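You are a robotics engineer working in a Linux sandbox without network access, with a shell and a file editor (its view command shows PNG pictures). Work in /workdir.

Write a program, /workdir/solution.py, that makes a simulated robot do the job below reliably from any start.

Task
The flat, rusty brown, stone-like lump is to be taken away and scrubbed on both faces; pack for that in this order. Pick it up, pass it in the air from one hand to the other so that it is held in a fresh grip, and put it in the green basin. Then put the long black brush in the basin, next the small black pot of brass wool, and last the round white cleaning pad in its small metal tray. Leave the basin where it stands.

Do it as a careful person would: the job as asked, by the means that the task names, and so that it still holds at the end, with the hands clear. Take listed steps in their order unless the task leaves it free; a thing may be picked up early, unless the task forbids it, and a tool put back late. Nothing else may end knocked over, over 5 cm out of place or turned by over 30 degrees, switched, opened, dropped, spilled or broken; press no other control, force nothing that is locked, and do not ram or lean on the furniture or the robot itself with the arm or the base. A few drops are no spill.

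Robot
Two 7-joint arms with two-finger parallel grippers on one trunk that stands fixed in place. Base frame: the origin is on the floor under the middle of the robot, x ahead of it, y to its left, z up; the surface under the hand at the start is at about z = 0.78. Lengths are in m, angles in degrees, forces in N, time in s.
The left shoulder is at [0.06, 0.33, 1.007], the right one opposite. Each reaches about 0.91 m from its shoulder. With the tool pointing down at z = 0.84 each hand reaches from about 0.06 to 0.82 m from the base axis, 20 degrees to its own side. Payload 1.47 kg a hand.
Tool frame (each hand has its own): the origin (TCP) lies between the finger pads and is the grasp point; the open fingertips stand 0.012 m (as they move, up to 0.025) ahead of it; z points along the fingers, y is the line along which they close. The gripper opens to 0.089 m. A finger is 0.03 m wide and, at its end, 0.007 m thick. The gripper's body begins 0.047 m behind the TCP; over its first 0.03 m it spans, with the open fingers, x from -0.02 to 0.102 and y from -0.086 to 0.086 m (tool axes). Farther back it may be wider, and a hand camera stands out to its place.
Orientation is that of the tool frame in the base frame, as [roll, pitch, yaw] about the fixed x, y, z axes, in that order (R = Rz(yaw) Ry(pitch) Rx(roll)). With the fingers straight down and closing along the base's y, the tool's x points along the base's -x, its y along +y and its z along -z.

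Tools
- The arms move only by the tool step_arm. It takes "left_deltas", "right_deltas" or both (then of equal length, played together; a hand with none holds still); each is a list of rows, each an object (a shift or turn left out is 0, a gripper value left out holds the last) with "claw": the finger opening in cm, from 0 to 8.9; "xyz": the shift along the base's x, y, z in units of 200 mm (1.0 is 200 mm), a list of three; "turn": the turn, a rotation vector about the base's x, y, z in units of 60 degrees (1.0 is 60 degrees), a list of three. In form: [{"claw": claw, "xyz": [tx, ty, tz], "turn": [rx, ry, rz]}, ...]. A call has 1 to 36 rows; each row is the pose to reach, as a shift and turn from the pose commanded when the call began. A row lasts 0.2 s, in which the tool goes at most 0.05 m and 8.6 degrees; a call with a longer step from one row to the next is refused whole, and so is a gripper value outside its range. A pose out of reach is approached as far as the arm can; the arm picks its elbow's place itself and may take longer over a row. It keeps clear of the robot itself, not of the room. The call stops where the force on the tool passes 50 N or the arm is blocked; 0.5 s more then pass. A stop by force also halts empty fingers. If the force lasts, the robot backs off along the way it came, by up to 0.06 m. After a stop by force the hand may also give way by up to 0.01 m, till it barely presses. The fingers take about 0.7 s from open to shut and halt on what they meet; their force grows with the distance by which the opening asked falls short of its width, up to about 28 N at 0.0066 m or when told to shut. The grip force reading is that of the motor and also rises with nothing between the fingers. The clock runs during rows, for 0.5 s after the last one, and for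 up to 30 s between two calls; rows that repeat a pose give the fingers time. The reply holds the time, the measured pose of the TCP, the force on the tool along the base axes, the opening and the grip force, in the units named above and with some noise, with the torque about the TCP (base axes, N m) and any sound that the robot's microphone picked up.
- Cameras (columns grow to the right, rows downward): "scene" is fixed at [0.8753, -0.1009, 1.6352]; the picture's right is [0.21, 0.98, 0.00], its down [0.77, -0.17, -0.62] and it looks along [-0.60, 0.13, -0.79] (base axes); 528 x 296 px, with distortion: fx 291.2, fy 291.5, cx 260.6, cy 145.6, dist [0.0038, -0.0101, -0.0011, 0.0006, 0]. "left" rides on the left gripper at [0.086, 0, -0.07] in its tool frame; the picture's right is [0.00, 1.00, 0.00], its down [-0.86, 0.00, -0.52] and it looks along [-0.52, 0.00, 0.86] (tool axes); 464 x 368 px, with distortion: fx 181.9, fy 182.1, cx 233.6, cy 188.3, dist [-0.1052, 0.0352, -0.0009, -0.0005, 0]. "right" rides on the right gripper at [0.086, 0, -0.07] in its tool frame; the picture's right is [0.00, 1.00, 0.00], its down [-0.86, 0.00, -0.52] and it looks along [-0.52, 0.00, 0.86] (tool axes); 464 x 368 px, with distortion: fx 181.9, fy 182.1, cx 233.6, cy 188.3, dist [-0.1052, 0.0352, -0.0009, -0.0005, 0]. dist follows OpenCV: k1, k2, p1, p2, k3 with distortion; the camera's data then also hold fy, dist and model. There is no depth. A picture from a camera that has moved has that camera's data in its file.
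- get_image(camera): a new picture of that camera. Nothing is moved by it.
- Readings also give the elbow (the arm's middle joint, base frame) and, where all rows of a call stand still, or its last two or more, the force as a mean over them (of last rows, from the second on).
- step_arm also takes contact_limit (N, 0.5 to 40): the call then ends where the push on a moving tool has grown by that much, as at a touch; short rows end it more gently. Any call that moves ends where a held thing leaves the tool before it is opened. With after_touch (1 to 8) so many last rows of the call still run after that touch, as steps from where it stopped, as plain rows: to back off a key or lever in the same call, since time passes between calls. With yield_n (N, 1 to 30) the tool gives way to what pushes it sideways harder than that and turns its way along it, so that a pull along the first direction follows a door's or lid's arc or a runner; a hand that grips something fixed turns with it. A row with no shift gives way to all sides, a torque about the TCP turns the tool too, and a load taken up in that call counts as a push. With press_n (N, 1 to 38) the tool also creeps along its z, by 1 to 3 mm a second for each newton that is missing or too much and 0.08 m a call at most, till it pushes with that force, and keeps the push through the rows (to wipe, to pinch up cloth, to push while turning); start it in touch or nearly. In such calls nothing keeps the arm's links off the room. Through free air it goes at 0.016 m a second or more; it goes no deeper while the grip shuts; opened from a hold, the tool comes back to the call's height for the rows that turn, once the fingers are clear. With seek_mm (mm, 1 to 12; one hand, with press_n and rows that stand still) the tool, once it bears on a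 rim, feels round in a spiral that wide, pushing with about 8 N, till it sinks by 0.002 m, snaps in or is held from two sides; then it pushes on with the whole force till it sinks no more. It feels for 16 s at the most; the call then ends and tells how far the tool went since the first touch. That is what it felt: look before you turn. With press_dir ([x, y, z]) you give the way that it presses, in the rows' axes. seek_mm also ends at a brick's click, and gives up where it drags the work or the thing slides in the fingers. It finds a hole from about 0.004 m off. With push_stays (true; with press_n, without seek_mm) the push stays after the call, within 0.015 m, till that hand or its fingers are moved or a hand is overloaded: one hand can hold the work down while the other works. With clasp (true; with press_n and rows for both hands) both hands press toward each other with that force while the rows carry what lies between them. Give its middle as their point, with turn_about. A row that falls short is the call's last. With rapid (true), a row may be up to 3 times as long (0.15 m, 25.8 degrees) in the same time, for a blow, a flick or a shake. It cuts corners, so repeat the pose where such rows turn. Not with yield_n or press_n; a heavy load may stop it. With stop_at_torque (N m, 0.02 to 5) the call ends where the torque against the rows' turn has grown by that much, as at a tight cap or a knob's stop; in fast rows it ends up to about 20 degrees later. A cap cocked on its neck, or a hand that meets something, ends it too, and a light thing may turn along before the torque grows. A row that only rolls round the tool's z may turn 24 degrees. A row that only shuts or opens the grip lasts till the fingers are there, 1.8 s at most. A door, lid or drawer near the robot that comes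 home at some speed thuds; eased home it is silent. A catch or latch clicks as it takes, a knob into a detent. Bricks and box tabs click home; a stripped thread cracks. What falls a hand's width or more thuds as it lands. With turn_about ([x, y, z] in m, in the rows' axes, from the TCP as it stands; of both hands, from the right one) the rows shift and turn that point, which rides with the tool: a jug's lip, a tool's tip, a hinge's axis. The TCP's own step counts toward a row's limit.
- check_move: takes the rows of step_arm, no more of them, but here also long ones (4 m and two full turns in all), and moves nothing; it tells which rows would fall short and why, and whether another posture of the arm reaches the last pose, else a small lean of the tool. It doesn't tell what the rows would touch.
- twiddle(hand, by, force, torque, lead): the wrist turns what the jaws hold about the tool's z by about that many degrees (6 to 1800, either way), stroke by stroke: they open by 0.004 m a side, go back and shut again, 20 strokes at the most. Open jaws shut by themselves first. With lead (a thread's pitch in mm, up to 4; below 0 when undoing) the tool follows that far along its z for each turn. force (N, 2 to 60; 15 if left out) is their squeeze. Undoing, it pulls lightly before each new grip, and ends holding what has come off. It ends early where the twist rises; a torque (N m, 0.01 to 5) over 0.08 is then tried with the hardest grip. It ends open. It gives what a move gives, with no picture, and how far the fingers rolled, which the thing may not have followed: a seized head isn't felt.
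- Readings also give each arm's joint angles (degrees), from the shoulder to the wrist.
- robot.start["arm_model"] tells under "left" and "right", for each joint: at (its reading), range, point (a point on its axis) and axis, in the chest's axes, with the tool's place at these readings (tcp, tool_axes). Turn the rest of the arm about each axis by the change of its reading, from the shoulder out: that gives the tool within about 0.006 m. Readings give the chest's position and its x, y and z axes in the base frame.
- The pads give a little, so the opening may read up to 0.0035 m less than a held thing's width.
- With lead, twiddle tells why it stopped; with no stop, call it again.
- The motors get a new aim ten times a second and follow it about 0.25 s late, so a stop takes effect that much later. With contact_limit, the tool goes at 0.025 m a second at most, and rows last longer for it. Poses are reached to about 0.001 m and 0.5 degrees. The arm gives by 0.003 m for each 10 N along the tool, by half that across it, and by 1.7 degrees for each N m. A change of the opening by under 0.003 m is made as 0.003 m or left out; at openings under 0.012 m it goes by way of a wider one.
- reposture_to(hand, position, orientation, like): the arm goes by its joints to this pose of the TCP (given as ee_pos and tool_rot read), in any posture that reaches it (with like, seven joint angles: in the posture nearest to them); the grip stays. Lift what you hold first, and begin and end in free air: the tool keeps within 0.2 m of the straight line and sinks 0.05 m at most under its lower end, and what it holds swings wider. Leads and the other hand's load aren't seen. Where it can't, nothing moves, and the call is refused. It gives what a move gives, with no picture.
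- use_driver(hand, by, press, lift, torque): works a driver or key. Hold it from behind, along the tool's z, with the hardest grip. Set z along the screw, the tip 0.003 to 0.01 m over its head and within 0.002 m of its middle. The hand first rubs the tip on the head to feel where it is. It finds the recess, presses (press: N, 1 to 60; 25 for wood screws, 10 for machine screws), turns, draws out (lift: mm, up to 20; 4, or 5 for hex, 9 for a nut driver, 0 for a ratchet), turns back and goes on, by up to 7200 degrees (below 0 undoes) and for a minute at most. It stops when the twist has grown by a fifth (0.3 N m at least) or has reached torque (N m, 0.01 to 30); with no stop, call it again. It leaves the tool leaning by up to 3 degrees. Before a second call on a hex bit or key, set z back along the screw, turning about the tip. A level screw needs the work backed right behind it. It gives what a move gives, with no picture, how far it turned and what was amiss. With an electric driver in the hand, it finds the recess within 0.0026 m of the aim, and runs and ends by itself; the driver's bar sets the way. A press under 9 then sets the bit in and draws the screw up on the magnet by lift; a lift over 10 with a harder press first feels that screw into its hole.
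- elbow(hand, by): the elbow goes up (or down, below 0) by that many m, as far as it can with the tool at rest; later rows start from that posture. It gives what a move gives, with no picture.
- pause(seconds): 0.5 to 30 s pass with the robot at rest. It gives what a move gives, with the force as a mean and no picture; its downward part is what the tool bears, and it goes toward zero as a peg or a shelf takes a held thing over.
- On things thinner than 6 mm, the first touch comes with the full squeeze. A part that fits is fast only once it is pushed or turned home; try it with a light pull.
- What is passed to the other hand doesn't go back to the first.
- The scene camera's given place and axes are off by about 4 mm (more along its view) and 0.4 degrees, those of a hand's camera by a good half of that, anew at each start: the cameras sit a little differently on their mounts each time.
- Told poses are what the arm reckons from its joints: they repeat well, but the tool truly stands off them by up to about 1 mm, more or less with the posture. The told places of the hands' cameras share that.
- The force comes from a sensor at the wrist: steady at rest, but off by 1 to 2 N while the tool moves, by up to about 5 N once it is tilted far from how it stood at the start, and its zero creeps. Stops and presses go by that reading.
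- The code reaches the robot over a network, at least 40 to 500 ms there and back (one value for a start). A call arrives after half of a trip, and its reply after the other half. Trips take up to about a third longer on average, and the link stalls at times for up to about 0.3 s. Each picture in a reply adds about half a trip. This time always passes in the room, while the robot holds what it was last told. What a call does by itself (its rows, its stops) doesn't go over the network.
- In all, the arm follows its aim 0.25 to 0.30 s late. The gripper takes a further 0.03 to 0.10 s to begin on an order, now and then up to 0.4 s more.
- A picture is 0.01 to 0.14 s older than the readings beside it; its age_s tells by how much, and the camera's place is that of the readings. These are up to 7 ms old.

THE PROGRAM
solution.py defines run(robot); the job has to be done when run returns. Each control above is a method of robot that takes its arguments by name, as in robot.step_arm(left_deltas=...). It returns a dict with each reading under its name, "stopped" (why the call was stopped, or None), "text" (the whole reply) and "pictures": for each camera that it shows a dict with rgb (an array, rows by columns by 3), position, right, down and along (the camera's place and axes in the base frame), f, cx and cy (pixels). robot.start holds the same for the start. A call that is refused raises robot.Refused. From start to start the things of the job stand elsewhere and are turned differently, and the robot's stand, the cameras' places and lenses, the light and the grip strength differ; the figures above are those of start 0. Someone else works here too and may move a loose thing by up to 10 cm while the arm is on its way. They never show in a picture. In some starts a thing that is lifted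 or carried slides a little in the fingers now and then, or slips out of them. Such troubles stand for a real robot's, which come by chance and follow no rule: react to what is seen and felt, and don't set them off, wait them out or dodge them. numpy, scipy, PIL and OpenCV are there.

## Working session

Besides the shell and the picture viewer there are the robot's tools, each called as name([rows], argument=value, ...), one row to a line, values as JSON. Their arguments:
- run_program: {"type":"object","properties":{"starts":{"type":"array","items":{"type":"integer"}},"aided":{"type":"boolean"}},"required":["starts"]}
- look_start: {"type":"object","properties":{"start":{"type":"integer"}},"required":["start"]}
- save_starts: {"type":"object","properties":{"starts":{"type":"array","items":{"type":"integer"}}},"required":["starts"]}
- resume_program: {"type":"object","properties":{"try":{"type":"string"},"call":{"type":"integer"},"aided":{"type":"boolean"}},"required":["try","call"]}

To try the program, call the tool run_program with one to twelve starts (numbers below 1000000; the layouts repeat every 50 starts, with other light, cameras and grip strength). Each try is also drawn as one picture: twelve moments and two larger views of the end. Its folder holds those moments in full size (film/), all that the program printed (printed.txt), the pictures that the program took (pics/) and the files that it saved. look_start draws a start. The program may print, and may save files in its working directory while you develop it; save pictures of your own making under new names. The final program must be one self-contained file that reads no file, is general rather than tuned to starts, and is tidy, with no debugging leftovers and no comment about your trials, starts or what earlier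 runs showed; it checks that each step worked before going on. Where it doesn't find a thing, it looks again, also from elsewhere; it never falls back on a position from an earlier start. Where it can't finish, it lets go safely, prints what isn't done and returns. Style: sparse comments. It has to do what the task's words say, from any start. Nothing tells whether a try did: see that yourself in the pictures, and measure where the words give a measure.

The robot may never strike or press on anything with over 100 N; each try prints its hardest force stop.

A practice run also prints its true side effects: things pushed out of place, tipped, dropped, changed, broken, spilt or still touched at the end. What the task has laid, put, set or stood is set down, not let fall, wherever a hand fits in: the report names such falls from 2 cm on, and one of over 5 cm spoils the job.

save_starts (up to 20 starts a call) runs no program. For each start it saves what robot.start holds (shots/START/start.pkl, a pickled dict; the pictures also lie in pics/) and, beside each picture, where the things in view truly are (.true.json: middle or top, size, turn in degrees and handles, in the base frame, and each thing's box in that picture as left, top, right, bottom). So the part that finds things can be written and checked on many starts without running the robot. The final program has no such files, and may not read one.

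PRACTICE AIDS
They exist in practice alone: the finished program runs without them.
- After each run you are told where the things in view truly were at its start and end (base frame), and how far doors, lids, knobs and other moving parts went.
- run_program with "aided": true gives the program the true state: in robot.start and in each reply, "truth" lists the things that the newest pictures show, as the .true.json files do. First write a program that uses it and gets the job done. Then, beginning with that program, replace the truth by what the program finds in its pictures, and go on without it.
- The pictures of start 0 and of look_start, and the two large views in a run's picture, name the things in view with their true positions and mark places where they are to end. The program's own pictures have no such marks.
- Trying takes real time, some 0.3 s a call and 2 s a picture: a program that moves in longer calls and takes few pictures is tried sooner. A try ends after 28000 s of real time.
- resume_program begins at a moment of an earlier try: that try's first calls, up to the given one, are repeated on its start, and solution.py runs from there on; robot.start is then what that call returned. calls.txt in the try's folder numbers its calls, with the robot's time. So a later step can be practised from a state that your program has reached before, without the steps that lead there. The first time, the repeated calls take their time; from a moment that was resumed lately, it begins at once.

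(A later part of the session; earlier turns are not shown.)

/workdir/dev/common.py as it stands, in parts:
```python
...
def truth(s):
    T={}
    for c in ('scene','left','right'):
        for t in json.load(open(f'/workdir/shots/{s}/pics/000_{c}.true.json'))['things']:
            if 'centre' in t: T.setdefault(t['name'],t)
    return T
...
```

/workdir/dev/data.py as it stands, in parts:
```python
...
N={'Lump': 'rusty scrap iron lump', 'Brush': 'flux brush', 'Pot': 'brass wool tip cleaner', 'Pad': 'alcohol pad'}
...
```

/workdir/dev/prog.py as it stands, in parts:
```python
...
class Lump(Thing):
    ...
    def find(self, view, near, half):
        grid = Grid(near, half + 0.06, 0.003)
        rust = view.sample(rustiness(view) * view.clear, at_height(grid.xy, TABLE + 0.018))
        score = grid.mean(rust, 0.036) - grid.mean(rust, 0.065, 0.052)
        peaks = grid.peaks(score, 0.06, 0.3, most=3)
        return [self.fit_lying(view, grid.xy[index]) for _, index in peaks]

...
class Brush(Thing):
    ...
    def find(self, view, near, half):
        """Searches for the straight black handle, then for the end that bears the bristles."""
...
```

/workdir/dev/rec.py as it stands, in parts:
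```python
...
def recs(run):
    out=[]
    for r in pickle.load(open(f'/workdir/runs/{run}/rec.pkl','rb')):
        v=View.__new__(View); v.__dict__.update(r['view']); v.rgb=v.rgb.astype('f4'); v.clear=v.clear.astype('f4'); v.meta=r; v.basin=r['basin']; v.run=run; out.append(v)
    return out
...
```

```bash
cd /workdir/dev && cat wrap.py x_drop.py build.py rec.py ev.sh fl.sh; cat t3.py; cat data.py; ls /workdir/runs | tail -30
```

```text
# ================= development wrapper =================
import sys as _sys, pickle as _pickle, traceback as _tb, time as _time
_run = run
_WAS = {}; _REC = []; _TRUTH = {}; _LAST = {}
_NAMES = {'Lump': 'rusty scrap iron lump', 'Brush': 'flux brush', 'Pot': 'brass wool tip cleaner', 'Pad': 'alcohol pad'}
def _r(x, n=3): return np.round(np.asarray(x, float), n).tolist()
class _Proxy:
    def __init__(s, robot): s.r = robot; s.start = robot.start; s.Refused = robot.Refused; s.n = 0; s.t = 0
    def __getattr__(s, name):
        def call(**k):
            s.n += 1
            r = getattr(s.r, name)(**k)
            s.t = r.get('time', s.t)
            _LAST['now'] = {t['name']: t for t in r.get('truth', []) if 'centre' in t}
            for n, t in _LAST['now'].items():
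                old = _WAS.get(n); _WAS[n] = t; job = _LAST.get('job')
                held = job and job.to_do and n == _NAMES[type(job.to_do[0]).__name__] and (job.left.load or job.right.load)
                d = old and np.linalg.norm(np.array(t['centre']) - old['centre'])
                if old and d > 0.006 and not held and not _WAS.get(('held', n)): print(f'  MOVED call {s.n} {n} {old["centre"]} -> {t["centre"]} d {d:.3f} yaw {old.get("yaw")} -> {t.get("yaw")} tilt {t.get("tilt")}')
                _WAS['held', n] = bool(held)
            job = _LAST.get('job')
            if job and job.to_do:
                t = _LAST['now'].get(_NAMES[type(job.to_do[0]).__name__])
                for h in (job.left, job.right):
                    if not h.load: _WAS.pop(h.side, None)
                    elif t and h.side + '_ee_pos' in r:
                        ax = Rotation.from_euler('xyz', r[h.side+'_tool_rot'], degrees=True).as_matrix()
                        now = (np.array(t['centre']) - r[h.side+'_ee_pos']) @ ax * 1000
                        old = _WAS.get(h.side); _WAS[h.side] = now, t['tilt'], s.t
                        if old and np.linalg.norm(now - old[0]) > 2.2 and not k.get('contact_limit') and 'claw' not in str(k):
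                            print(f'  SLID call {s.n} t {old[2]:.0f}-{s.t:.0f} {h.side} {job.to_do[0].name} {_r(old[0],0)} -> {_r(now,0)} tilt {old[1]} -> {t["tilt"]} z {t["centre"][2]} w {r[h.side+"_gripper_width"]} {(r.get("stopped") or "")[:90]}')
            if name == 'get_image':
                _LAST['pic'] = r['pictures'][k['camera']]; _LAST['cam'] = k['camera']
                _LAST['truth'] = {t['name']: t for t in r.get('truth', []) if 'centre' in t}
                _TRUTH.update(_LAST['truth'])
            return r
        return call
def _wrap(cls, name, after=None, before=None):
    f = getattr(cls, name)
    def g(*a, **k):
        if before: before(*a, **k)
        r = f(*a, **k)
        if after: after(r, *a, **k)
        return r
    setattr(cls, name, g)
def _caller(skip=()):
    return [f.name for f in _tb.extract_stack() if f.name not in ('g', '_caller', '_seen', '<lambda>', 'look', 'scene', 'look_down')][-1]
def _seen(view, obj, *a, **k):
    view.id = len(_REC); view.truth = _LAST['truth']; job = _LAST['job']
    _REC.append(dict(view=dict(view.__dict__, rgb=view.rgb.astype('u1'), clear=view.clear.astype('u1')), cam=_LAST['cam'], by=_caller(), thing=type(job.to_do[0]).__name__ if job.to_do else None,
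                     known=dict(_TRUTH), left=job.left.pose, right=job.right.pose, widths=(job.left.width, job.right.width), basin=job.basin, call=job.robot.n))
    print(f'  pic {view.id} {_LAST["cam"]} {_REC[-1]["by"]} call {job.robot.n}')
def _moved(r, h, goal, touch=None):
    R = h.job.reading; e = h.pose - goal; x = ''
    t = h.job.to_do and _LAST.get('now', {}).get(_NAMES[type(h.job.to_do[0]).__name__])
    if t and np.linalg.norm(t['centre']-h.pose[:3]) < 0.1: x = f"IN {_r(in_tool(np.array(t['centre']), h.pose)*1000,0)} tilt {t['tilt']} yaw {wrap(t['yaw']-h.pose[5]):.0f}"
    print(f'  [{h.job.robot.n} {R["time"]:.0f}s] {h.side[0]} {_r(goal[:3])} {_r(goal[3:],0)} {"T" if touch else ""} err {_r(e[:3]*1000,1)} {np.abs(e[3:]).max():.1f} w {h.width} q {_r(R[h.side+"_joint angles"],0)} F {R[h.side+"_contact_force"]} {x} {(r or "")[:70]}')
def _found(r, thing, view, near, half, least):
    t = view.truth.get(_NAMES[type(thing).__name__])
    for f in r[:3]:
        print(f'  find {thing.name} pic {view.id} score {f.score:.2f} {_r(f.xy)} ang {f.angle:.0f} roll {f.roll}', t and f'ERR {_r((f.xy-t["centre"][:2])*1000,1)} yaw {wrap(f.angle-t["yaw"]):.1f} tilt {t["tilt"]}')
    if not r: print(f'  find {thing.name} pic {view.id} none', t and t['centre'])
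def _true_find(thing, view, near, half):
    t = view.truth.get(_NAMES[type(thing).__name__])
    if not t or np.abs(np.array(t['centre'][:2]) - near).max() > half: return []
    return [Find(1.0, np.array(t['centre'][:2]), t['yaw'] if isinstance(thing, Brush) else 0.0)]
def run(robot):
    out = _sys.stdout; _sys.stdout = open('log.txt', 'w'); t0 = _time.process_time()
    for cls in (Lump, Brush, Pot, Pad):
        if cls.__name__ in _USE_TRUTH: cls.find = _true_find
    _wrap(Thing, 'search', _found)
    _wrap(Job, '__init__', lambda r, job, robot: (_LAST.update(job=job), print('offsets', _r(job.left.mount.offset()*1000,1), _r(job.right.mount.offset()*1000,1), 'tints', _r(job.left.tint), _r(job.right.tint), _r(job.scene_tint))))
    _wrap(Hand, 'look', _seen); _wrap(Job, 'scene', _seen); _wrap(Hand, 'glide', _moved)
    _wrap(Hand, 'squeeze', lambda r, h, *t: print('  squeeze', h.side, h.width, h.job.reading[h.side+'_gripper_force'], h.job.reading[h.side+'_contact_force'], r))
    _wrap(Hand, 'unfold', lambda r, h: print('  unfold', h.side, _r(h.pose), h.job.reading[h.side+'_joint angles']))
    _wrap(Job, 'plan_grip', lambda r, *a: print('  grip', r and (r.hand.side, _r(r.pose[:3]), _r(r.pose[3:],0), 'cost %.2f'%r.cost)))
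    _wrap(Job, 'plan_place', lambda r, job, *a: print('  place', _r(r.pose[:3]), _r(r.pose[3:],0), 'rel', _r(r.xy-job.basin), 'room', _r(r.room)))
    _wrap(Job, 'follow_basin', lambda r, job: print('  follow', r))
    _wrap(Job, 'study_basin', lambda r, job, *a: print('  basin', _r(job.basin), 'basin' in _TRUTH and _r((job.basin-_TRUTH['basin']['centre'][:2])*1000,1), 'taken cm2', job.contents.sum()*0.04))
    _wrap(Hand, 'slip_out', lambda r, h: _moved(h.job.reading['stopped'], h, h.pose))
    def held(r, lump, views, centre, axes, tool):
        t = views[-1].truth.get(_NAMES['Lump'])
        print('  held: shift', _r((r[0]-centre)@tool*1000,1), 'turn', _r(Rotation.from_matrix(r[1]@axes.T).as_rotvec(degrees=True)@tool,1), 'agree %.2f' % r[2], t and ('ERR', _r((r[0]-t['centre'])@tool*1000,1), t['tilt'], round(np.degrees(np.arccos(r[1][2,2])))))
    _wrap(Lump, 'fit_held', held)
    def reviewed(r, b, load, view, pose):
        t = view.truth.get(_NAMES['Brush'])
        print('  review: swing', load.swing, 'middle', _r(load.body.mean(axis=0)*1000,0), t and ('TRUE', _r(in_tool(np.array(t['centre']), pose)*1000,0), t['tilt']))
    _wrap(Brush, 'review', reviewed)
    for name in ('pack', 'pick', 'close_on', 'pass_over', 'put_in_basin', 'lay_in_basin', 'bring_nearer', 'slide_clear', 'put_back', 'give_up'):
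        _wrap(Job, name, before=lambda job, *a, name=name: print(name.upper(), job.to_do and job.to_do[0].name))
    try: _run(_Proxy(robot))
    except Exception: _tb.print_exc(file=_sys.stdout)
    finally:
        _pickle.dump(_REC, open('rec.pkl', 'wb')); print('cpu %.0f s' % (_time.process_time()-t0), 'pics', len(_REC), 'calls', _LAST['job'].robot.n)
        _sys.stdout.close(); _sys.stdout = out
        L = open('log.txt').read().splitlines()
        print('\n'.join(l[:200] for l in L[1:] if l[0] != ' ' and not l.split()[0].isupper())[-600:])

def _exp(self):
    self.right.unfold(); self.left.unfold(); self.locate_basin()
    rng = np.random.default_rng(int(self.left.tint[0] * 1e6) % 1000)
    thing = Brush(); self.to_do = [thing]; where = None
    for k in range(6):
        self.missed = []
        hand = self.pick(thing, where)
        if not hand: break
        if k % 2 == 0:
            self.study_basin(hand)
        xy = [rng.uniform(0.3, 0.42), rng.uniform(-0.3, -0.12)] if k != 4 else self.basin
        yaw = hand.facing(np.array(xy)) + rng.uniform(-60, 60)
        hand.travel(make_pose([*xy, TABLE + 0.2], yaw))
        roll = [45, -45, 55, -55, 30, 0][k]
        hand.go(make_pose([*xy, TABLE + (rng.uniform(0.1, 0.2) if k != 4 else 0.2)], yaw, roll * heading(yaw + 90)))
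        hand.open_to(OPEN); self.robot.pause(seconds=1)
        hand.travel(make_pose([*xy, TABLE + 0.2], yaw))
        thing.has_fallen = True; where = np.array(xy)
Job.work = _exp
import sys
s=''.join(open(f'/workdir/dev/{p}.py').read() for p in ('p1_core','p2_vision','p3_motion','p4_job'))
open('/workdir/dev/prog.py','w').write(s)
if 'final' not in sys.argv: s+=open('/workdir/dev/wrap.py').read()+f'_USE_TRUTH = {sys.argv[1:]}\n'
open('/workdir/solution.py','w').write(s)
from common import *; import prog; from prog import *
def recs(run):
    out=[]
    for r in pickle.load(open(f'/workdir/runs/{run}/rec.pkl','rb')):
        v=View.__new__(View); v.__dict__.update(r['view']); v.rgb=v.rgb.astype('f4'); v.clear=v.clear.astype('f4'); v.meta=r; v.basin=r['basin']; v.run=run; out.append(v)
    return out
def show(run,ids,cols=3,path='/workdir/view/a.png'):
    V=recs(run); sheet([V[i].rgb.astype('u1') for i in ids],cols,path,[f"{i} {V[i].meta['cam']} {V[i].meta['by']}" for i in ids])
if __name__=='__main__':
    import sys; show(sys.argv[1],[int(a) for a in sys.argv[2:]])
#!/bin/bash
for d in /workdir/runs/$1_start*; do echo "== $(basename $d) $(tail -1 $d/log.txt)"; grep -E "MOVED|SLID|slipped|Stopped|Error|^(BRING|SLIDE|PUT_BACK|GIVE)" $d/log.txt | cut -c1-210; done
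#!/bin/bash
for d in /workdir/runs/$1*; do echo == $d; grep -E "^PICK|find|squeeze|review|Stopped|Error|File|stopped in|grip|MOVED|SLID" $d/log.txt | grep -v "neck board" | sed -E 's/ q \[[^]]*\]//; s/\.0([], ])/\1/g; s/ err \[[^]]*\] [0-9.]+//; s/find black brush//' | cut -c1-120 | head -${2:-50}; done
from data import *
import sys,time
from collections import defaultdict
name=sys.argv[1]; thing=getattr(prog,name)(); pat=sys.argv[2] if len(sys.argv)>2 else '0*'
D=defaultdict(list); FP=[]; miss=[]; T=defaultdict(list)
views=list(allrecs(pat))+(list(startviews()) if len(sys.argv)<=2 else [])
for v in views:
    by=v.meta['by']; mine=v.meta['thing']==name
    t=v.truth.get(N[name]) or (v.meta['known'].get(N[name]) if by!='start' else None)
    if by in('survey','start','sightings'): near,half=np.array([.58,-.05]),.42
    elif by in('look_closely','close_on'):
        hp=v.meta[v.meta['cam']]; near=hp[:2] if not mine or not t else np.array(t['centre'][:2]); half=.14 if by=='look_closely' else .03
    elif by=='study_basin':
        near,half=v.basin,.1
    else: continue
    t0=time.time(); F=thing.search(v,near,half,-1); T[by].append(time.time()-t0)
    hit=None
    for f in F:
        e=(f.xy-t['centre'][:2]) if t else np.ones(2)
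        if np.linalg.norm(e)<(.045 if name=='Brush' else .025) and (name!='Brush' or abs(wrap(2*(f.angle-t['yaw'])))<30):
            if hit is None: hit=f,e
        else: FP.append((round(f.score,2),v.run,v.id,by,f.xy.round(2).tolist(),np.round(getattr(f,'dbg',0),2).tolist()))
    seen=N[name] in v.truth and t['foot_top_z'][0]<.786
    inb=seen and v.basin is not None and np.linalg.norm(t['centre'][:2]-v.basin)<.12
    if seen and ((mine and by!='study_basin') or by=='start' or (by=='survey' and v.meta['thing']!='Lump' and not inb) or (by=='study_basin' and inb)):
        if hit:
            f,e=hit; a=0
            if name=='Brush': e=e@spin(t['yaw']); a=wrap(f.angle-t['yaw'])
            else: e=e@spin(bearing(t['centre'][:2]-v.position[:2]))
            D[by].append((f.score,*(e*1000),a))
            if f.score<.6 or abs(a)>8: miss.append((round(f.score,2),v.run,v.id,by,(e*1000).round().tolist(),round(a),np.round(getattr(f,'dbg',0),2).tolist()))
        else: miss.append((0,v.run,v.id,by))
for by,A in D.items(): print(by,len(A),'t %.2f'%np.mean(T[by]),np.percentile(A,[0,10,50,90,100],axis=0).T.round(2).tolist())
print('weak',len(miss)); [print('  ',m) for m in sorted(miss,key=lambda m:(m[3]=='start',m[0]))[:14]]
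print('FP'); [print('  ',m) for m in sorted([m for m in FP if m[3] not in('start','sightings') and m[4][0]>.18],reverse=True)[:8]]
from rec import *
import glob
N={'Lump': 'rusty scrap iron lump', 'Brush': 'flux brush', 'Pot': 'brass wool tip cleaner', 'Pad': 'alcohol pad'}
def allrecs(pat='0*'):
    for p in sorted(glob.glob(f'/workdir/runs/{pat}/rec.pkl')):
        run=p.split('/')[-2]
        if int(run[:3])<16: continue
        yield from recs(run)
def startviews(cams=('scene',)):
    for s in range(50):
        st=load(s); T=truth(s)
        for c in cams:
            v=View(st['pictures'][c],basin=np.array(T['basin']['centre'][:2])); v.truth=T; v.run=f'shot{s}'; v.id=c; v.meta=dict(by='start',cam=c,known=T,thing=None); yield v
017_start9
018_start0
018_start4
018_start44
018_start9
019_start101
019_start102
019_start103
019_start105
019_start106
019_start107
019_start108
019_start110
019_start111
019_start112
019_start113
019_start114
020_start0
020_start105
020_start107
021_start0
021_start101
021_start105
021_start107
021_start108
022_start201
022_start207
022_start213
023_start201
023_start207
```

```bash
cd /workdir/dev && python build.py && ./fl.sh 023 120; cat common.py
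```

```text
== /workdir/runs/023_start201
PICK black brush
   pic 2 score 1.00 [0.622, -0.015] ang 94 roll 0 ERR [2.1, -0.1] yaw 0.2 tilt 0
  grip ('left', [0.619, 0.021, 0.805], [0, -0, -86], 'cost 0.78')
   pic 3 score 1.00 [0.62, -0.016] ang 94 roll 0 ERR [0.5, -1.2] yaw -0.2 tilt 0
  grip ('left', [0.618, 0.02, 0.805], [0, -0, -86], 'cost 0.45')
   pic 4 score 0.95 [0.621, -0.016] ang 94 roll 0 ERR [0.9, -1.3] yaw 0 tilt 0
  squeeze left 0.0119 28.1 [0, -0.2, 0.1] True
  review: swing 10 middle [44, 0, 16] ('TRUE', [35, 0, 16], 1)
  MOVED call 24 insulating tape [0.5, -0.165, 0.789] -> [0.509, -0.156, 0.789] d 0.013 yaw 90 -> 96 tilt 0
PICK black brush
   pic 6 score 1.00 [0.478, -0.268] ang 99 roll 90 ERR [-7.2, 1.7] yaw -0.1 tilt 90
   pic 6 score 0.64 [0.478, -0.271] ang 279 roll -90 ERR [-6.8, -0.6] yaw -179.7 tilt 90
  grip ('right', [0.475, -0.251, 0.805], [0, -0, -81], 'cost 2.04')
   pic 7 score 1.00 [0.48, -0.271] ang 99 roll 90 ERR [-5.3, -0.7] yaw -0 tilt 90
   pic 7 score 0.70 [0.642, -0.144] ang 12 roll 0 ERR [156.8, 125.8] yaw -86.6 tilt 90
   pic 7 score 0.53 [0.48, -0.274] ang 279 roll -90 ERR [-4.8, -3.9] yaw -179.8 tilt 90
  grip ('right', [0.477, -0.253, 0.805], [0, -0, -81], 'cost 2.10')
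   pic 8 score 0.81 [0.48, -0.271] ang 99 roll 90 ERR [-5.5, -1] yaw -0 tilt 90
   pic 8 score 0.54 [0.48, -0.275] ang 279 roll -90 ERR [-4.8, -4.7] yaw -179.8 tilt 90
  squeeze right 0.0059 27.5 [0, -0.1, 0.4] True
PICK black brush
   pic 9 none [0.328, -0.221, 0.805]
   pic 10 none [0.328, -0.221, 0.805]
   pic 11 none [0.328, -0.221, 0.805]
   pic 12 score 0.61 [0.586, 0.255] ang 181 roll 180 ERR [258, 476] yaw 45.8 tilt 97
  grip ('left', [0.55, 0.254, 0.805], [0, 0, 1], 'cost 1.34')
   pic 13 none [0.328, -0.221, 0.805]
   pic 14 none [0.328, -0.221, 0.805]
   pic 15 score 0.52 [0.729, -0.14] ang 356 roll -90 ERR [400.9, 81] yaw -138.5 tilt 97
  grip ('right', [0.687, -0.137, 0.805], [0, -0, -4], 'cost 1.58')
  MOVED call 65 insulation offcut [0.81, -0.14, 0.783] -> [0.734, -0.276, 0.781] d 0.156 yaw 68 -> 53 tilt 15
   pic 16 none [0.328, -0.221, 0.805]
   pic 17 none [0.328, -0.221, 0.805]
   pic 18 none [0.328, -0.221, 0.805]
   pic 19 score 0.45 [0.853, 0.002] ang 32 roll 90 ERR [525.5, 222.5] yaw -102.7 tilt 97
   pic 19 score 0.44 [0.611, -0.145] ang 193 roll 90 ERR [282.7, 76] yaw 58.3 tilt 97
  grip ('right', [0.815, -0.023, 0.81], [25, 16, 32], 'cost 2.84')
  MOVED call 73 insulation offcut [0.734, -0.276, 0.781] -> [0.804, -0.157, 0.782] d 0.138 yaw 53 -> 135 tilt 15
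   pic 20 none [0.328, -0.221, 0.805]
  grip ('right', [0.593, -0.149, 0.805], [0, 0, 13], 'cost 1.46')
  MOVED call 75 insulation offcut [0.804, -0.157, 0.782] -> [0.734, -0.276, 0.781] d 0.138 yaw 135 -> 53 tilt 15
   pic 21 none [0.328, -0.221, 0.805]
   pic 22 score 0.37 [0.599, -0.148] ang 192 roll 90 ERR [270.8, 72.7] yaw 56.9 tilt 97
  grip ('right', [0.581, -0.152, 0.805], [0, 0, 12], 'cost 1.46')
   pic 23 none [0.328, -0.221, 0.805]
   pic 24 score 0.63 [0.587, 0.257] ang 0 roll 0 ERR [259, 477.7] yaw -135 tilt 97
   pic 24 score 0.38 [0.855, 0.004] ang 33 roll 90 ERR [527.3, 224.8] yaw -102 tilt 97
  grip ('left', [0.623, 0.257, 0.805], [0, 0, 0], 'cost 2.20')
   pic 25 none [0.328, -0.221, 0.805]
  grip ('right', [0.817, -0.021, 0.81], [25, 16, 33], 'cost 2.81')
  MOVED call 88 insulation offcut [0.734, -0.276, 0.781] -> [0.81, -0.14, 0.783] d 0.156 yaw 53 -> 68 tilt 45
   pic 26 none [0.328, -0.221, 0.805]
   pic 27 score 0.46 [0.602, -0.144] ang 192 roll 90 ERR [273.6, 77.2] yaw 56.9 tilt 97
   pic 27 score 0.40 [0.32, -0.231] ang 299 roll 0 ERR [-8.2, -10.4] yaw 164.3 tilt 97
  grip ('right', [0.584, -0.148, 0.805], [0, 0, 12], 'cost 1.46')
  MOVED call 94 insulation offcut [0.81, -0.14, 0.783] -> [0.734, -0.276, 0.781] d 0.156 yaw 68 -> 53 tilt 15
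   pic 28 none [0.328, -0.221, 0.805]
  grip ('left', [0.305, -0.205, 0.805], [0, -0, -61], 'cost 1.00')
   pic 29 score 0.95 [0.334, -0.215] ang 138 roll -90 ERR [5.8, 6.1] yaw 3.2 tilt 97
  grip ('left', [0.32, -0.203, 0.805], [0, -0, -42], 'cost 1.37')
   pic 30 none [0.328, -0.221, 0.805]
  grip ('right', [0.32, -0.203, 0.805], [0, -0, -42], 'cost 2.08')
   pic 31 none [0.328, -0.221, 0.805]
   pic 32 score 0.58 [0.726, -0.14] ang 356 roll -90 ERR [397.9, 81.4] yaw -138.6 tilt 97
   pic 32 score 0.44 [0.611, -0.149] ang 193 roll 90 ERR [283.2, 72.1] yaw 58 tilt 97
   pic 32 score 0.36 [0.811, -0.502] ang 124 roll 0 ERR [482.8, -281.4] yaw -10.8 tilt 97
  grip ('right', [0.684, -0.137, 0.805], [0, -0, -4], 'cost 1.48')
  MOVED call 108 insulation offcut [0.734, -0.276, 0.781] -> [0.81, -0.14, 0.783] d 0.156 yaw 53 -> 68 tilt 45
  MOVED call 109 insulation offcut [0.81, -0.14, 0.783] -> [0.734, -0.276, 0.781] d 0.156 yaw 68 -> 53 tilt 15
   pic 33 score 0.69 [0.738, -0.139] ang 356 roll -90 ERR [409.8, 81.7] yaw -138.7 tilt 97
  grip ('right', [0.696, -0.137, 0.805], [0, -0, -4], 'cost 1.68')
   pic 34 score 0.73 [0.74, -0.14] ang 357 roll -90 ERR [411.8, 81.1] yaw -138.1 tilt 97
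  squeeze right 0.0084 28.1 [-0.4, -0.2, 0.3] True
  MOVED call 118 thick cable offcut [0.678, -0.142, 0.784] -> [0.678, -0.136, 0.82] d 0.036 yaw None -> None tilt None
  MOVED call 119 thick cable offcut [0.678, -0.136, 0.82] -> [0.649, -0.145, 1.008] d 0.190 yaw None -> None tilt None
  SLID call 119 t 326-329 right black brush [-365, 103, 40] -> [-337, 93, 229] tilt 97 -> 97 z 0.805 w 0.0084 
  MOVED call 120 thick cable offcut [0.649, -0.145, 1.008] -> [0.321, 0.094, 1.009] d 0.406 yaw None -> None tilt None
  SLID call 120 t 329-334 right black brush [-337, 93, 229] -> [-283, 172, 231] tilt 97 -> 97 z 0.805 w 0.0084 
  review: swing -15 middle [18, 0, 16] ('TRUE', [-283, 172, 231], 97)
  MOVED call 122 thick cable offcut [0.321, 0.094, 1.009] -> [0.294, -0.158, 0.954] d 0.259 yaw None -> None tilt None
  SLID call 122 t 334-339 right black brush [-283, 172, 231] -> [-41, 69, 175] tilt 97 -> 97 z 0.805 w 0.0084 
  MOVED call 123 thick cable offcut [0.294, -0.158, 0.954] -> [0.283, -0.147, 0.874] d 0.081 yaw None -> None tilt None
  SLID call 123 t 339-343 right black brush [-41, 69, 175] -> [-39, 110, -7] tilt 97 -> 97 z 0.805 w 0.0084 
  MOVED call 124 thick cable offcut [0.283, -0.147, 0.874] -> [0.308, -0.168, 0.846] d 0.043 yaw None -> None tilt None
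  MOVED call 126 thick cable offcut [0.308, -0.168, 0.846] -> [0.308, -0.167, 0.89] d 0.044 yaw None -> None tilt None
  MOVED call 127 thick cable offcut [0.308, -0.167, 0.89] -> [0.343, -0.135, 0.794] d 0.107 yaw None -> None tilt None
PICK black brush
   pic 36 none [0.329, -0.219, 0.806]
   pic 37 none [0.329, -0.219, 0.806]
   pic 38 none [0.329, -0.219, 0.806]
   pic 39 score 0.69 [0.59, 0.255] ang 0 roll 180 ERR [261, 473.8] yaw -133.6 tilt 90
  grip ('left', [0.626, 0.255, 0.805], [0, 0, 0], 'cost 2.30')
   pic 40 none [0.329, -0.219, 0.806]
   pic 41 score 0.62 [0.361, -0.122] ang 211 roll 90 ERR [31.7, 96.9] yaw 77 tilt 90
  grip ('left', [0.386, -0.107, 0.805], [-0, -0, -149], 'cost 1.10')
   pic 42 none [0.329, -0.219, 0.806]
   pic 43 none [0.329, -0.219, 0.806]
   pic 44 none [0.329, -0.219, 0.806]
   pic 45 none [0.329, -0.219, 0.806]
   pic 46 score 0.35 [0.854, 0.002] ang 32 roll 90 ERR [525.1, 221.4] yaw -102 tilt 90
   pic 46 score 0.31 [0.922, 0.336] ang 270 roll 0 ERR [592.9, 555] yaw 135.8 tilt 90
  grip ('right', [0.815, -0.022, 0.81], [25, 16, 32], 'cost 2.85')
  MOVED call 157 insulation offcut [0.734, -0.276, 0.781] -> [0.804, -0.157, 0.782] d 0.138 yaw 53 -> 135 tilt 15
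   pic 47 none [0.329, -0.219, 0.806]
  grip None
   pic 48 none [0.329, -0.219, 0.806]
   pic 49 score 0.63 [0.586, 0.255] ang 181 roll 180 ERR [257, 474] yaw 46.5 tilt 90
   pic 49 score 0.37 [0.855, 0.003] ang 33 roll 90 ERR [525.8, 222.3] yaw -100.8 tilt 90
  grip ('left', [0.55, 0.255, 0.805], [0, 0, 1], 'cost 1.33')
   pic 50 none [0.329, -0.219, 0.806]
  grip ('right', [0.817, -0.022, 0.81], [25, 16, 33], 'cost 2.76')
  MOVED call 167 insulation offcut [0.804, -0.157, 0.782] -> [0.734, -0.276, 0.781] d 0.138 yaw 135 -> 53 tilt 15
  MOVED call 168 insulation offcut [0.734, -0.276, 0.781] -> [0.81, -0.14, 0.783] d 0.156 yaw 53 -> 68 tilt 45
   pic 51 none [0.329, -0.219, 0.806]
   pic 52 score 0.49 [0.36, -0.122] ang 211 roll 90 ERR [30.7, 96.7] yaw 76.9 tilt 90
   pic 52 score 0.45 [0.32, -0.23] ang 298 roll 0 ERR [-8.8, -11] yaw 163.8 tilt 90
   pic 52 score 0.44 [0.334, -0.243] ang 299 roll 180 ERR [4.6, -23.6] yaw 164.5 tilt 90
  grip ('left', [0.385, -0.107, 0.805], [-0, -0, -149], 'cost 1.10')
   pic 53 none [0.329, -0.219, 0.806]
  grip ('right', [0.337, -0.262, 0.805], [-0, 0, 118], 'cost 1.31')
== /workdir/runs/023_start207
PICK black brush
   pic 2 score 1.00 [0.622, 0.035] ang 94 roll 0 ERR [2.1, -0.1] yaw -0.2 tilt 0
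  grip ('left', [0.62, 0.071, 0.805], [0, -0, -86], 'cost 0.69')
   pic 3 score 0.88 [0.62, 0.035] ang 96 roll 0 ERR [0.1, -0.2] yaw 1.9 tilt 0
  grip ('left', [0.616, 0.071, 0.805], [0, -0, -84], 'cost 0.70')
   pic 4 score 0.89 [0.622, 0.034] ang 95 roll 0 ERR [1.5, -1.2] yaw 0.9 tilt 0
  squeeze left 0.012 28 [-0.3, 0.7, 2.7] True
  review: swing 0 middle [36, 0, 17] ('TRUE', [34, 0, 17], 0)
PICK black brush
   pic 6 score 1.00 [0.379, -0.155] ang 107 roll -90 ERR [3.7, 3.4] yaw -0.4 tilt 90
  grip ('left', [0.374, -0.137, 0.805], [0, -0, -73], 'cost 1.22')
   pic 7 score 1.00 [0.382, -0.155] ang 106 roll -90 ERR [7.1, 2.8] yaw -0.5 tilt 90
   pic 7 score 1.00 [0.382, -0.156] ang 106 roll -90 ERR [7.5, 1.9] yaw -0.7 tilt 90
  grip ('left', [0.377, -0.138, 0.805], [0, -0, -74], 'cost 1.22')
   pic 8 score 1.00 [0.383, -0.156] ang 106 roll 90 ERR [8, 2.4] yaw -0.6 tilt 90
   pic 8 score 0.95 [0.383, -0.156] ang 107 roll -90 ERR [7.9, 2.3] yaw -0.2 tilt 90
  squeeze left 0.006 27.3 [-0.3, 0, 0.2] True
PICK black brush
   pic 9 score 1.00 [0.369, -0.167] ang 79 roll -90 ERR [7.3, 0.4] yaw -0.5 tilt 90
   pic 9 score 1.00 [0.369, -0.167] ang 79 roll -90 ERR [7.2, -0.2] yaw -0.9 tilt 90
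  grip ('left', [0.373, -0.149, 0.805], [-0, -0, -101], 'cost 1.25')
   pic 10 score 0.98 [0.37, -0.169] ang 79 roll -90 ERR [7.8, -1.7] yaw -0.6 tilt 90
   pic 10 score 0.93 [0.369, -0.171] ang 259 roll -90 ERR [7.4, -3.6] yaw 179.4 tilt 90
  grip ('left', [0.373, -0.151, 0.805], [-0, -0, -101], 'cost 1.25')
   pic 11 score 0.84 [0.37, -0.17] ang 79 roll 90 ERR [7.7, -2.9] yaw -0.7 tilt 90
   pic 11 score 0.82 [0.369, -0.172] ang 259 roll -90 ERR [7.4, -4.5] yaw 179.3 tilt 90
  squeeze left 0.006 26.6 [-0.5, 0, 0] True
  review: swing 20 middle [22, 0, 17] ('TRUE', [18, 6, 19], 90)
PICK black brush
   pic 13 score 0.94 [0.38, -0.138] ang 121 roll -90 ERR [3.2, 4.4] yaw 0.4 tilt 90
  grip ('left', [0.371, -0.122, 0.805], [0, -0, -59], 'cost 1.20')
   pic 14 score 1.00 [0.383, -0.139] ang 121 roll -90 ERR [6.3, 3.1] yaw 0.4 tilt 90
   pic 14 score 0.97 [0.385, -0.141] ang 301 roll -90 ERR [7.7, 0.7] yaw -179.9 tilt 90
  grip ('left', [0.374, -0.124, 0.805], [0, -0, -59], 'cost 1.20')
   pic 15 score 1.00 [0.384, -0.138] ang 121 roll 90 ERR [6.9, 3.7] yaw 0.3 tilt 90
   pic 15 score 0.60 [0.386, -0.142] ang 302 roll -90 ERR [8.8, 0.2] yaw -179.1 tilt 90
  squeeze left 0.006 27.7 [0, -0.1, -0.1] True
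PICK black brush
   pic 16 score 0.70 [0.306, -0.217] ang 130 roll 180 ERR [-1.7, 2.7] yaw 0.2 tilt 174
  grip ('left', [0.283, -0.19, 0.805], [0, -0, -50], 'cost 0.02')
   pic 17 score 0.80 [0.305, -0.222] ang 130 roll -90 ERR [-2.9, -2.2] yaw -0.2 tilt 174
   pic 17 score 0.70 [0.306, -0.218] ang 130 roll 180 ERR [-1.5, 1.5] yaw -0.4 tilt 174
  grip ('left', [0.294, -0.208, 0.805], [0, -0, -50], 'cost 1.22')
   pic 18 score 0.85 [0.306, -0.223] ang 130 roll -90 ERR [-2.2, -3.1] yaw -0.1 tilt 174
   pic 18 score 0.73 [0.305, -0.213] ang 310 roll -90 ERR [-3, 6.5] yaw 179.8 tilt 174
  squeeze left 0.012 28.1 [0.1, -0.3, 0] True
  review: swing -20 middle [22, 0, 17] ('TRUE', [16, 0, 23], 174)
PICK black brush
   pic 20 score 0.71 [0.359, 0.173] ang 226 roll -90 ERR [-5, 2.8] yaw -0.3 tilt 90
  grip ('left', [0.346, 0.16, 0.809], [0, 0, 46], 'cost 1.28')
   pic 21 none [0.364, 0.17, 0.79]
   pic 22 none [0.364, 0.17, 0.79]
   pic 23 score 0.96 [0.361, 0.172] ang 226 roll 0 ERR [-2.7, 2] yaw 0.1 tilt 90
  grip ('left', [0.336, 0.146, 0.809], [0, 0, 46], 'cost 0.08')
   pic 24 none [0.364, 0.17, 0.79]
   pic 25 none [0.364, 0.17, 0.79]
   pic 26 none [0.364, 0.17, 0.79]
   pic 27 none [0.364, 0.17, 0.79]
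   pic 28 score 1.00 [0.359, 0.175] ang 226 roll -90 ERR [-5.4, 5.3] yaw 0.3 tilt 90
   pic 28 score 0.98 [0.361, 0.177] ang 46 roll 90 ERR [-3.4, 7.4] yaw 179.5 tilt 90
  grip ('left', [0.346, 0.162, 0.809], [0, 0, 46], 'cost 1.28')
   pic 29 none [0.364, 0.17, 0.79]
  grip ('left', [0.348, 0.165, 0.809], [0, 0, 46], 'cost 1.38')
   pic 30 none [0.364, 0.17, 0.79]
   pic 31 none [0.364, 0.17, 0.79]
   pic 32 score 0.48 [0.601, -0.097] ang 195 roll 90 ERR [237, -267.3] yaw -31.3 tilt 90
   pic 32 score 0.44 [0.726, -0.085] ang 357 roll 90 ERR [362.3, -254.6] yaw 131 tilt 90
   pic 32 score 0.35 [0.852, 0.051] ang 32 roll 90 ERR [488.5, -118.7] yaw 165.8 tilt 90
  grip ('left', [0.584, -0.102, 0.805], [0, 0, 15], 'cost 1.26')
   pic 33 none [0.364, 0.17, 0.79]
  grip ('right', [0.684, -0.082, 0.805], [0, -0, -3], 'cost 1.38')
   pic 34 none [0.364, 0.17, 0.79]
  grip ('right', [0.814, 0.027, 0.81], [26, 16, 32], 'cost 2.86')
  MOVED call 146 insulation offcut [0.734, -0.226, 0.781] -> [0.804, -0.106, 0.782] d 0.139 yaw 53 -> 135 tilt 15
  MOVED call 147 insulation offcut [0.804, -0.106, 0.782] -> [0.81, -0.09, 0.783] d 0.017 yaw 135 -> 68 tilt 45
   pic 35 none [0.364, 0.17, 0.79]
   pic 36 score 0.97 [0.361, 0.172] ang 226 roll 0 ERR [-2.8, 2.5] yaw 0 tilt 90
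  grip ('left', [0.336, 0.147, 0.809], [0, 0, 46], 'cost 0.08')
   pic 37 none [0.364, 0.17, 0.79]
   pic 38 score 0.34 [0.712, -0.087] ang 356 roll 0 ERR [347.9, -256.6] yaw 130.2 tilt 90
   pic 38 score 0.34 [0.854, 0.054] ang 33 roll 90 ERR [490.4, -116.1] yaw 166.6 tilt 90
  grip ('right', [0.682, -0.085, 0.805], [0, -0, -4], 'cost 1.31')
  MOVED call 157 insulation offcut [0.81, -0.09, 0.783] -> [0.734, -0.226, 0.781] d 0.156 yaw 68 -> 53 tilt 15
   pic 39 score 0.67 [0.734, -0.089] ang 356 roll -90 ERR [369.9, -259.1] yaw 130.1 tilt 90
  grip ('right', [0.692, -0.086, 0.805], [0, -0, -4], 'cost 1.49')
   pic 40 score 0.61 [0.729, -0.089] ang 356 roll -90 ERR [365, -258.8] yaw 130 tilt 90
  squeeze right 0.0085 27.7 [-0.4, 0.7, 0.5] True
  MOVED call 166 thick cable offcut [0.678, -0.089, 0.785] -> [0.678, -0.086, 0.82] d 0.035 yaw None -> None tilt None
  MOVED call 167 thick cable offcut [0.678, -0.086, 0.82] -> [0.642, -0.1, 1.009] d 0.193 yaw None -> None tilt None
  SLID call 167 t 432-435 right black brush [-341, -232, 56] -> [-305, -250, 244] tilt 90 -> 90 z 0.79 w 0.0085 
  MOVED call 168 thick cable offcut [0.642, -0.1, 1.009] -> [0.32, -0.177, 0.955] d 0.335 yaw None -> None tilt None
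  SLID call 168 t 435-439 right black brush [-305, -250, 244] -> [-79, -342, 191] tilt 90 -> 90 z 0.79 w 0.008 
  MOVED call 169 thick cable offcut [0.32, -0.177, 0.955] -> [0.32, -0.176, 0.938] d 0.017 yaw None -> None tilt None
  SLID call 169 t 439-441 right black brush [-79, -342, 191] -> [-78, -341, 173] tilt 90 -> 90 z 0.79 w 0.008 
  MOVED call 170 thick cable offcut [0.32, -0.176, 0.938] -> [0.319, -0.183, 0.784] d 0.154 yaw None -> None tilt None
import pickle, json, numpy as np, cv2, glob, os
def load(s):
    return pickle.load(open(f'/workdir/shots/{s}/start.pkl','rb'))
def truth(s):
    T={}
    for c in ('scene','left','right'):
        for t in json.load(open(f'/workdir/shots/{s}/pics/000_{c}.true.json'))['things']:
            if 'centre' in t: T.setdefault(t['name'],t)
    return T
def sheet(imgs, cols, path, labels=None):
    h=max(i.shape[0] for i in imgs); w=max(i.shape[1] for i in imgs)
    rows=(len(imgs)+cols-1)//cols
    S=np.zeros((rows*h,cols*w,3),np.uint8)
    for k,i in enumerate(imgs):
        if i.ndim==2: i=np.dstack([i]*3)
        i=np.ascontiguousarray(i).copy()
        if labels: cv2.putText(i,str(labels[k]),(3,14),cv2.FONT_HERSHEY_SIMPLEX,0.5,(255,255,0),1)
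        S[k//cols*h:k//cols*h+i.shape[0],k%cols*w:k%cols*w+i.shape[1]]=i
    cv2.imwrite(path,S[:,:,::-1])
def project(cam,P):
    d=np.asarray(P,float)-np.asarray(cam['position'])
    z=d@np.asarray(cam['along']); zz=np.maximum(z,1e-4)
    x=d@np.asarray(cam['right'])/zz; y=d@np.asarray(cam['down'])/zz
    k1,k2,p1,p2,k3=cam['dist']; r2=x*x+y*y; g=1+r2*(k1+r2*(k2+r2*k3))
    u=cam['f']*(x*g+2*p1*x*y+p2*(r2+2*x*x))+cam['cx']; v=cam['fy']*(y*g+p1*(r2+2*y*y)+2*p2*x*y)+cam['cy']
    bad=(z<0.01)|(r2>4)
    return np.where(bad,-99,u),np.where(bad,-99,v)
def rays(cam,uv):
    K=np.array([[cam['f'],0,cam['cx']],[0,cam['fy'],cam['cy']],[0,0,1.]])
    n=cv2.undistortPointsIter(np.asarray(uv,float).reshape(-1,1,2),K,np.asarray(cam['dist'],float),None,None,(3,40,1e-9)).reshape(-1,2)
    return n[:,:1]*np.asarray(cam['right'])+n[:,1:]*np.asarray(cam['down'])+np.asarray(cam['along'])
def tri(cams,uvs):
    A=np.zeros((3,3));b=np.zeros(3)
    for c,uv in zip(cams,uvs):
        d=rays(c,[uv])[0]; d/=np.linalg.norm(d); M=np.eye(3)-np.outer(d,d); A+=M; b+=M@c['position']
    return np.linalg.solve(A,b)
def ortho(cam,c,half,z,res,yaw=0):
    g=np.arange(-half,half,res)+res/2
    A,Bb=np.meshgrid(g,g,indexing='ij'); a=np.radians(yaw)
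    P=np.stack([c[0]+A*np.cos(a)-Bb*np.sin(a),c[1]+A*np.sin(a)+Bb*np.cos(a),np.full_like(A,z)],-1)
    u,v=project(cam,P)
    return cv2.remap(cam['rgb'],u.astype('f4'),v.astype('f4'),cv2.INTER_CUBIC)
def pk(path):
    return list(pickle.load(open(path,'rb'))['pictures'].values())[0]
```

```bash
cd /workdir/dev && python rec.py 023_start207 20 21 23 24 29 30 && cp ../view/a.png ../view/b.png && python rec.py 023_start201 9 27 29 30 34 8
```

```text
(no output)
```

View /workdir/view/b.png

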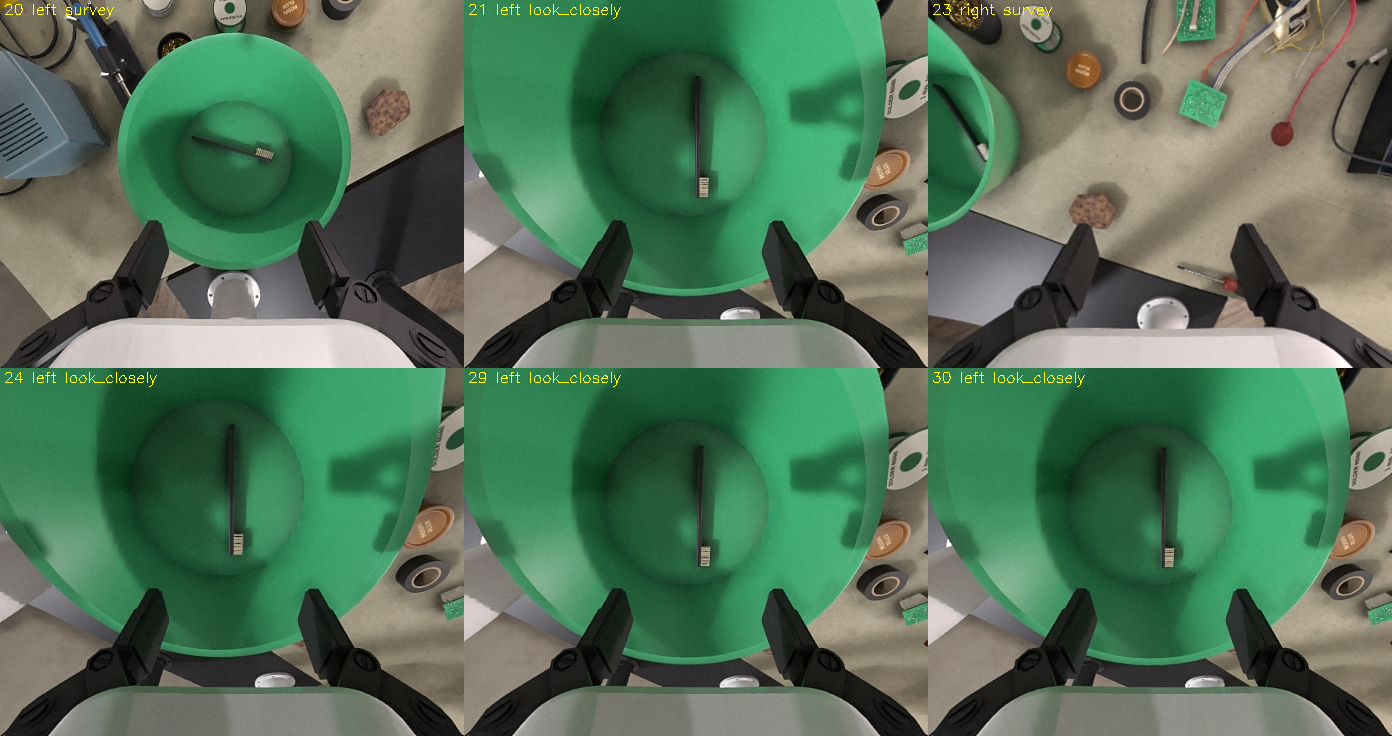

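View /workdir/view/a.png

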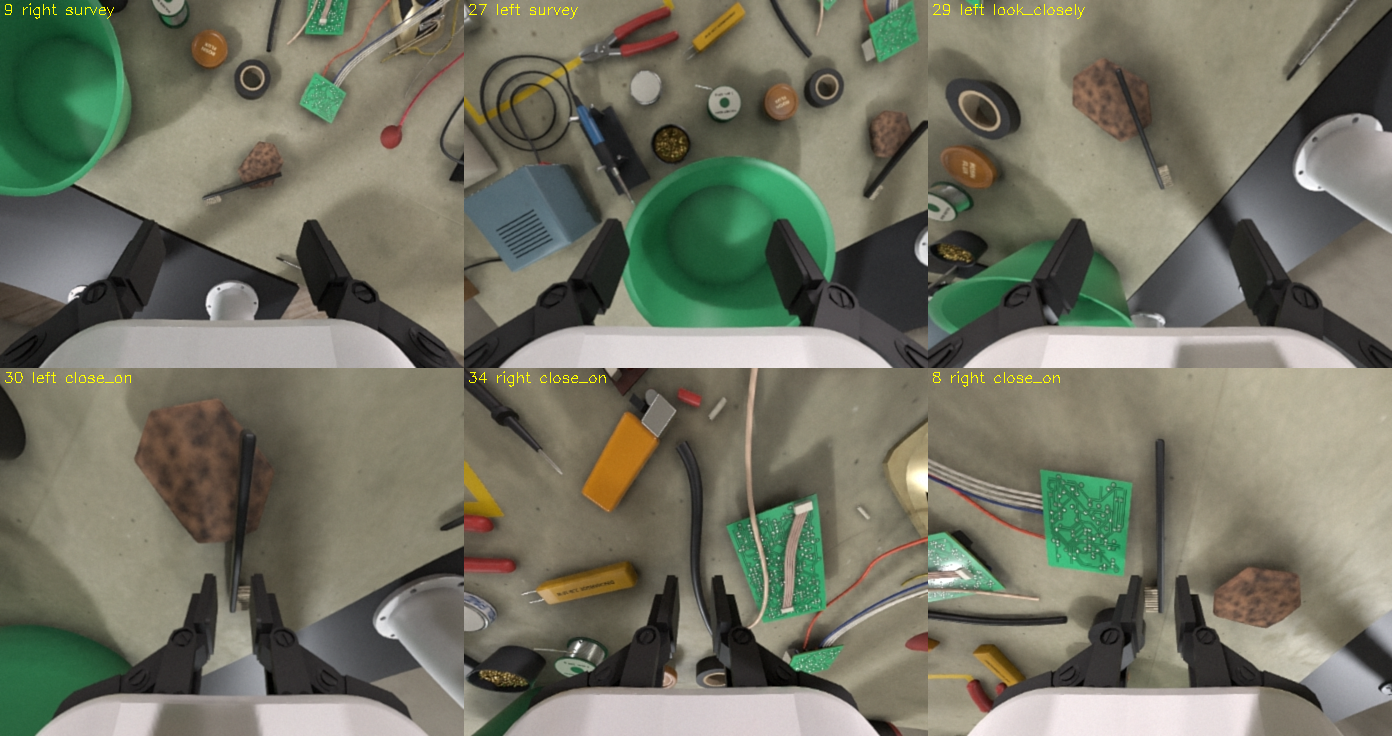

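```bash
cd /workdir/dev && cat > t5.py <<'E'
from data import *
import sys
b=Brush(); b.has_fallen=True
for run,ids in (('023_start207',[21,22,24,29,30,37,17,18,39,40]),('023_start201',[9,27,29,30,33,34,12])):
    V=recs(run)
    for i in ids:
        v=V[i]; t=v.truth.get(N['Brush']) or v.meta['known'][N['Brush']]
        near=np.array(t['centre'][:2])
        if i in (33,34,39,40): near=v.meta['right'][:2]
        if i==12: near=np.array([.586,.255])
        F=sorted(b.find(v,near,.1),key=lambda f:-f.score)
        print(run[-3:],i,v.meta['by'],t['yaw'],t['tilt'],len(F))
        for f in F[:2]: print('    %.2f'%f.score,((f.xy-near)*1000).round(),round(f.angle),f.roll,np.round(getattr(f,'dbg',0),2).tolist())
E
python t5.py
```

```text
207 21 look_closely -134.0 90 5
    0.29 [-2.  3.] 231 0 [1.0, 0.29, 1.0, 1.0, 1.0, 1.0, 1.0, 0.29]
    0.06 [11. 24.] 223 0 [0.52, 0.46, 1.0, 0.52, 1.0, 1.0, 0.45, 0.08]
207 22 survey -134.0 90 6
    0.00 [207.  75.] -5 0 [0.17, 0.01, 1.0, 1.0, 1.0, 1.0, 0.64, 0.13]
    0.00 [209.  26.] 5 0 [1.0, 0.22, 0.91, 0.36, 0.45, 0.0, 0.45, 0.02]
207 24 look_closely -134.0 90 4
    0.28 [-3.  2.] 232 0 [0.98, 0.45, 1.0, 0.64, 1.0, 1.0, 1.0, 0.26]
    0.12 [11. 23.] 224 0 [0.5, 0.31, 1.0, 1.0, 1.0, 1.0, 0.77, 0.17]
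207 29 look_closely -134.0 90 5
    0.41 [-3.  3.] 228 -90 [1.0, 0.94, 0.99, 0.49, 1.0, 1.0, 0.9, 1.0, 0.24]
    0.07 [11. 23.] 225 0 [0.42, 0.21, 1.0, 1.0, 1.0, 1.0, 0.79, 0.16]
207 30 look_closely -134.0 90 5
    0.31 [-2.  3.] 232 0 [1.0, 0.31, 1.0, 1.0, 1.0, 1.0, 1.0, 0.26]
    0.10 [10. 22.] 224 0 [0.51, 0.28, 1.0, 1.0, 1.0, 1.0, 0.72, 0.16]
207 37 look_closely -134.0 90 5
    0.41 [-3.  2.] 232 0 [0.94, 0.43, 1.0, 1.0, 1.0, 1.0, 1.0, 0.27]
    0.14 [ 9. 22.] 223 0 [0.58, 0.39, 1.0, 1.0, 1.0, 1.0, 0.61, 0.14]
207 17 look_closely 130.0 174 10
    0.79 [-4. -1.] 310 90 [1.0, 1.0, 0.79, 1.0, 1.0, 1.0, 1.0, 1.0, 0.06]
    0.78 [-4. -1.] 130 -90 [1.0, 1.0, 0.91, 1.0, 1.0, 1.0, 1.0, 0.86, 0.1]
207 18 close_on 130.0 174 8
    0.93 [-2. -3.] 130 -90 [1.0, 1.0, 0.93, 1.0, 1.0, 1.0, 1.0, 1.0, 0.24]
    0.72 [-8.  4.] 308 90 [1.0, 1.0, 0.78, 0.92, 1.0, 1.0, 1.0, 1.0, 0.05]
207 39 look_closely -134.0 90 10
    0.70 [52. -4.] 356 -90 [0.88, 1.0, 1.0, 1.0, 1.0, 1.0, 1.0, 0.79, 0.09]
    0.18 [-64. -14.] 193 -90 [1.0, 1.0, 1.0, 0.97, 1.0, 1.0, 0.42, 0.45, 0.02]
207 40 close_on -134.0 90 10
    0.71 [48. -3.] 357 -90 [0.9, 1.0, 1.0, 1.0, 1.0, 1.0, 1.0, 0.79, 0.13]
    0.34 [13. -1.] 6 -90 [1.0, 0.82, 1.0, 1.0, 1.0, 0.78, 1.0, 0.54, 0.03]
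201 9 survey 135.0 97 10
    0.50 [6. 2.] 133 -90 [1.0, 1.0, 0.94, 1.0, 1.0, 0.54, 1.0, 1.0, 0.11]
    0.37 [5. 3.] 312 90 [1.0, 1.0, 0.96, 0.87, 1.0, 0.98, 1.0, 0.45, 0.07]
201 27 survey 135.0 97 8
    0.39 [ -8. -10.] 300 0 [1.0, 1.0, 1.0, 1.0, 1.0, 0.87, 0.45, 0.18]
    0.21 [  1. -27.] 120 0 [1.0, 1.0, 1.0, 1.0, 1.0, 0.47, 0.45, 0.13]
201 29 look_closely 135.0 97 10
    0.91 [6. 6.] 138 -90 [1.0, 1.0, 0.95, 0.96, 1.0, 1.0, 1.0, 1.0, 0.08]
    0.41 [8. 3.] 317 90 [1.0, 1.0, 0.9, 1.0, 1.0, 1.0, 1.0, 0.45, 0.09]
201 30 close_on 135.0 97 7
    0.17 [8. 1.] 316 180 [1.0, 0.3, 1.0, 0.82, 1.0, 1.0, 1.0, 0.7, 0.14]
    0.11 [4. 7.] 318 0 [1.0, 0.39, 1.0, 0.82, 1.0, 0.8, 0.45, 0.12]
201 33 look_closely 135.0 97 10
    0.73 [54. -3.] 356 -90 [0.89, 1.0, 1.0, 1.0, 1.0, 1.0, 1.0, 0.82, 0.12]
    0.44 [-69. -13.] 193 90 [0.88, 1.0, 1.0, 1.0, 1.0, 1.0, 1.0, 0.5, 0.02]
201 34 close_on 135.0 97 10
    0.24 [15. -1.] 5 -90 [1.0, 0.84, 1.0, 1.0, 1.0, 0.79, 0.7, 0.52, 0.04]
    0.24 [27. -4.] 359 90 [1.0, 1.0, 1.0, 0.53, 1.0, 1.0, 0.69, 0.65, 0.04]
201 12 survey 135.0 97 10
    0.61 [ 0. -0.] 181 180 [1.0, 0.91, 0.96, 1.0, 1.0, 1.0, 1.0, 0.7, 0.13]
    0.58 [-2.  2.] 3 0 [1.0, 1.0, 0.87, 0.77, 1.0, 1.0, 0.86, 0.19]
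```

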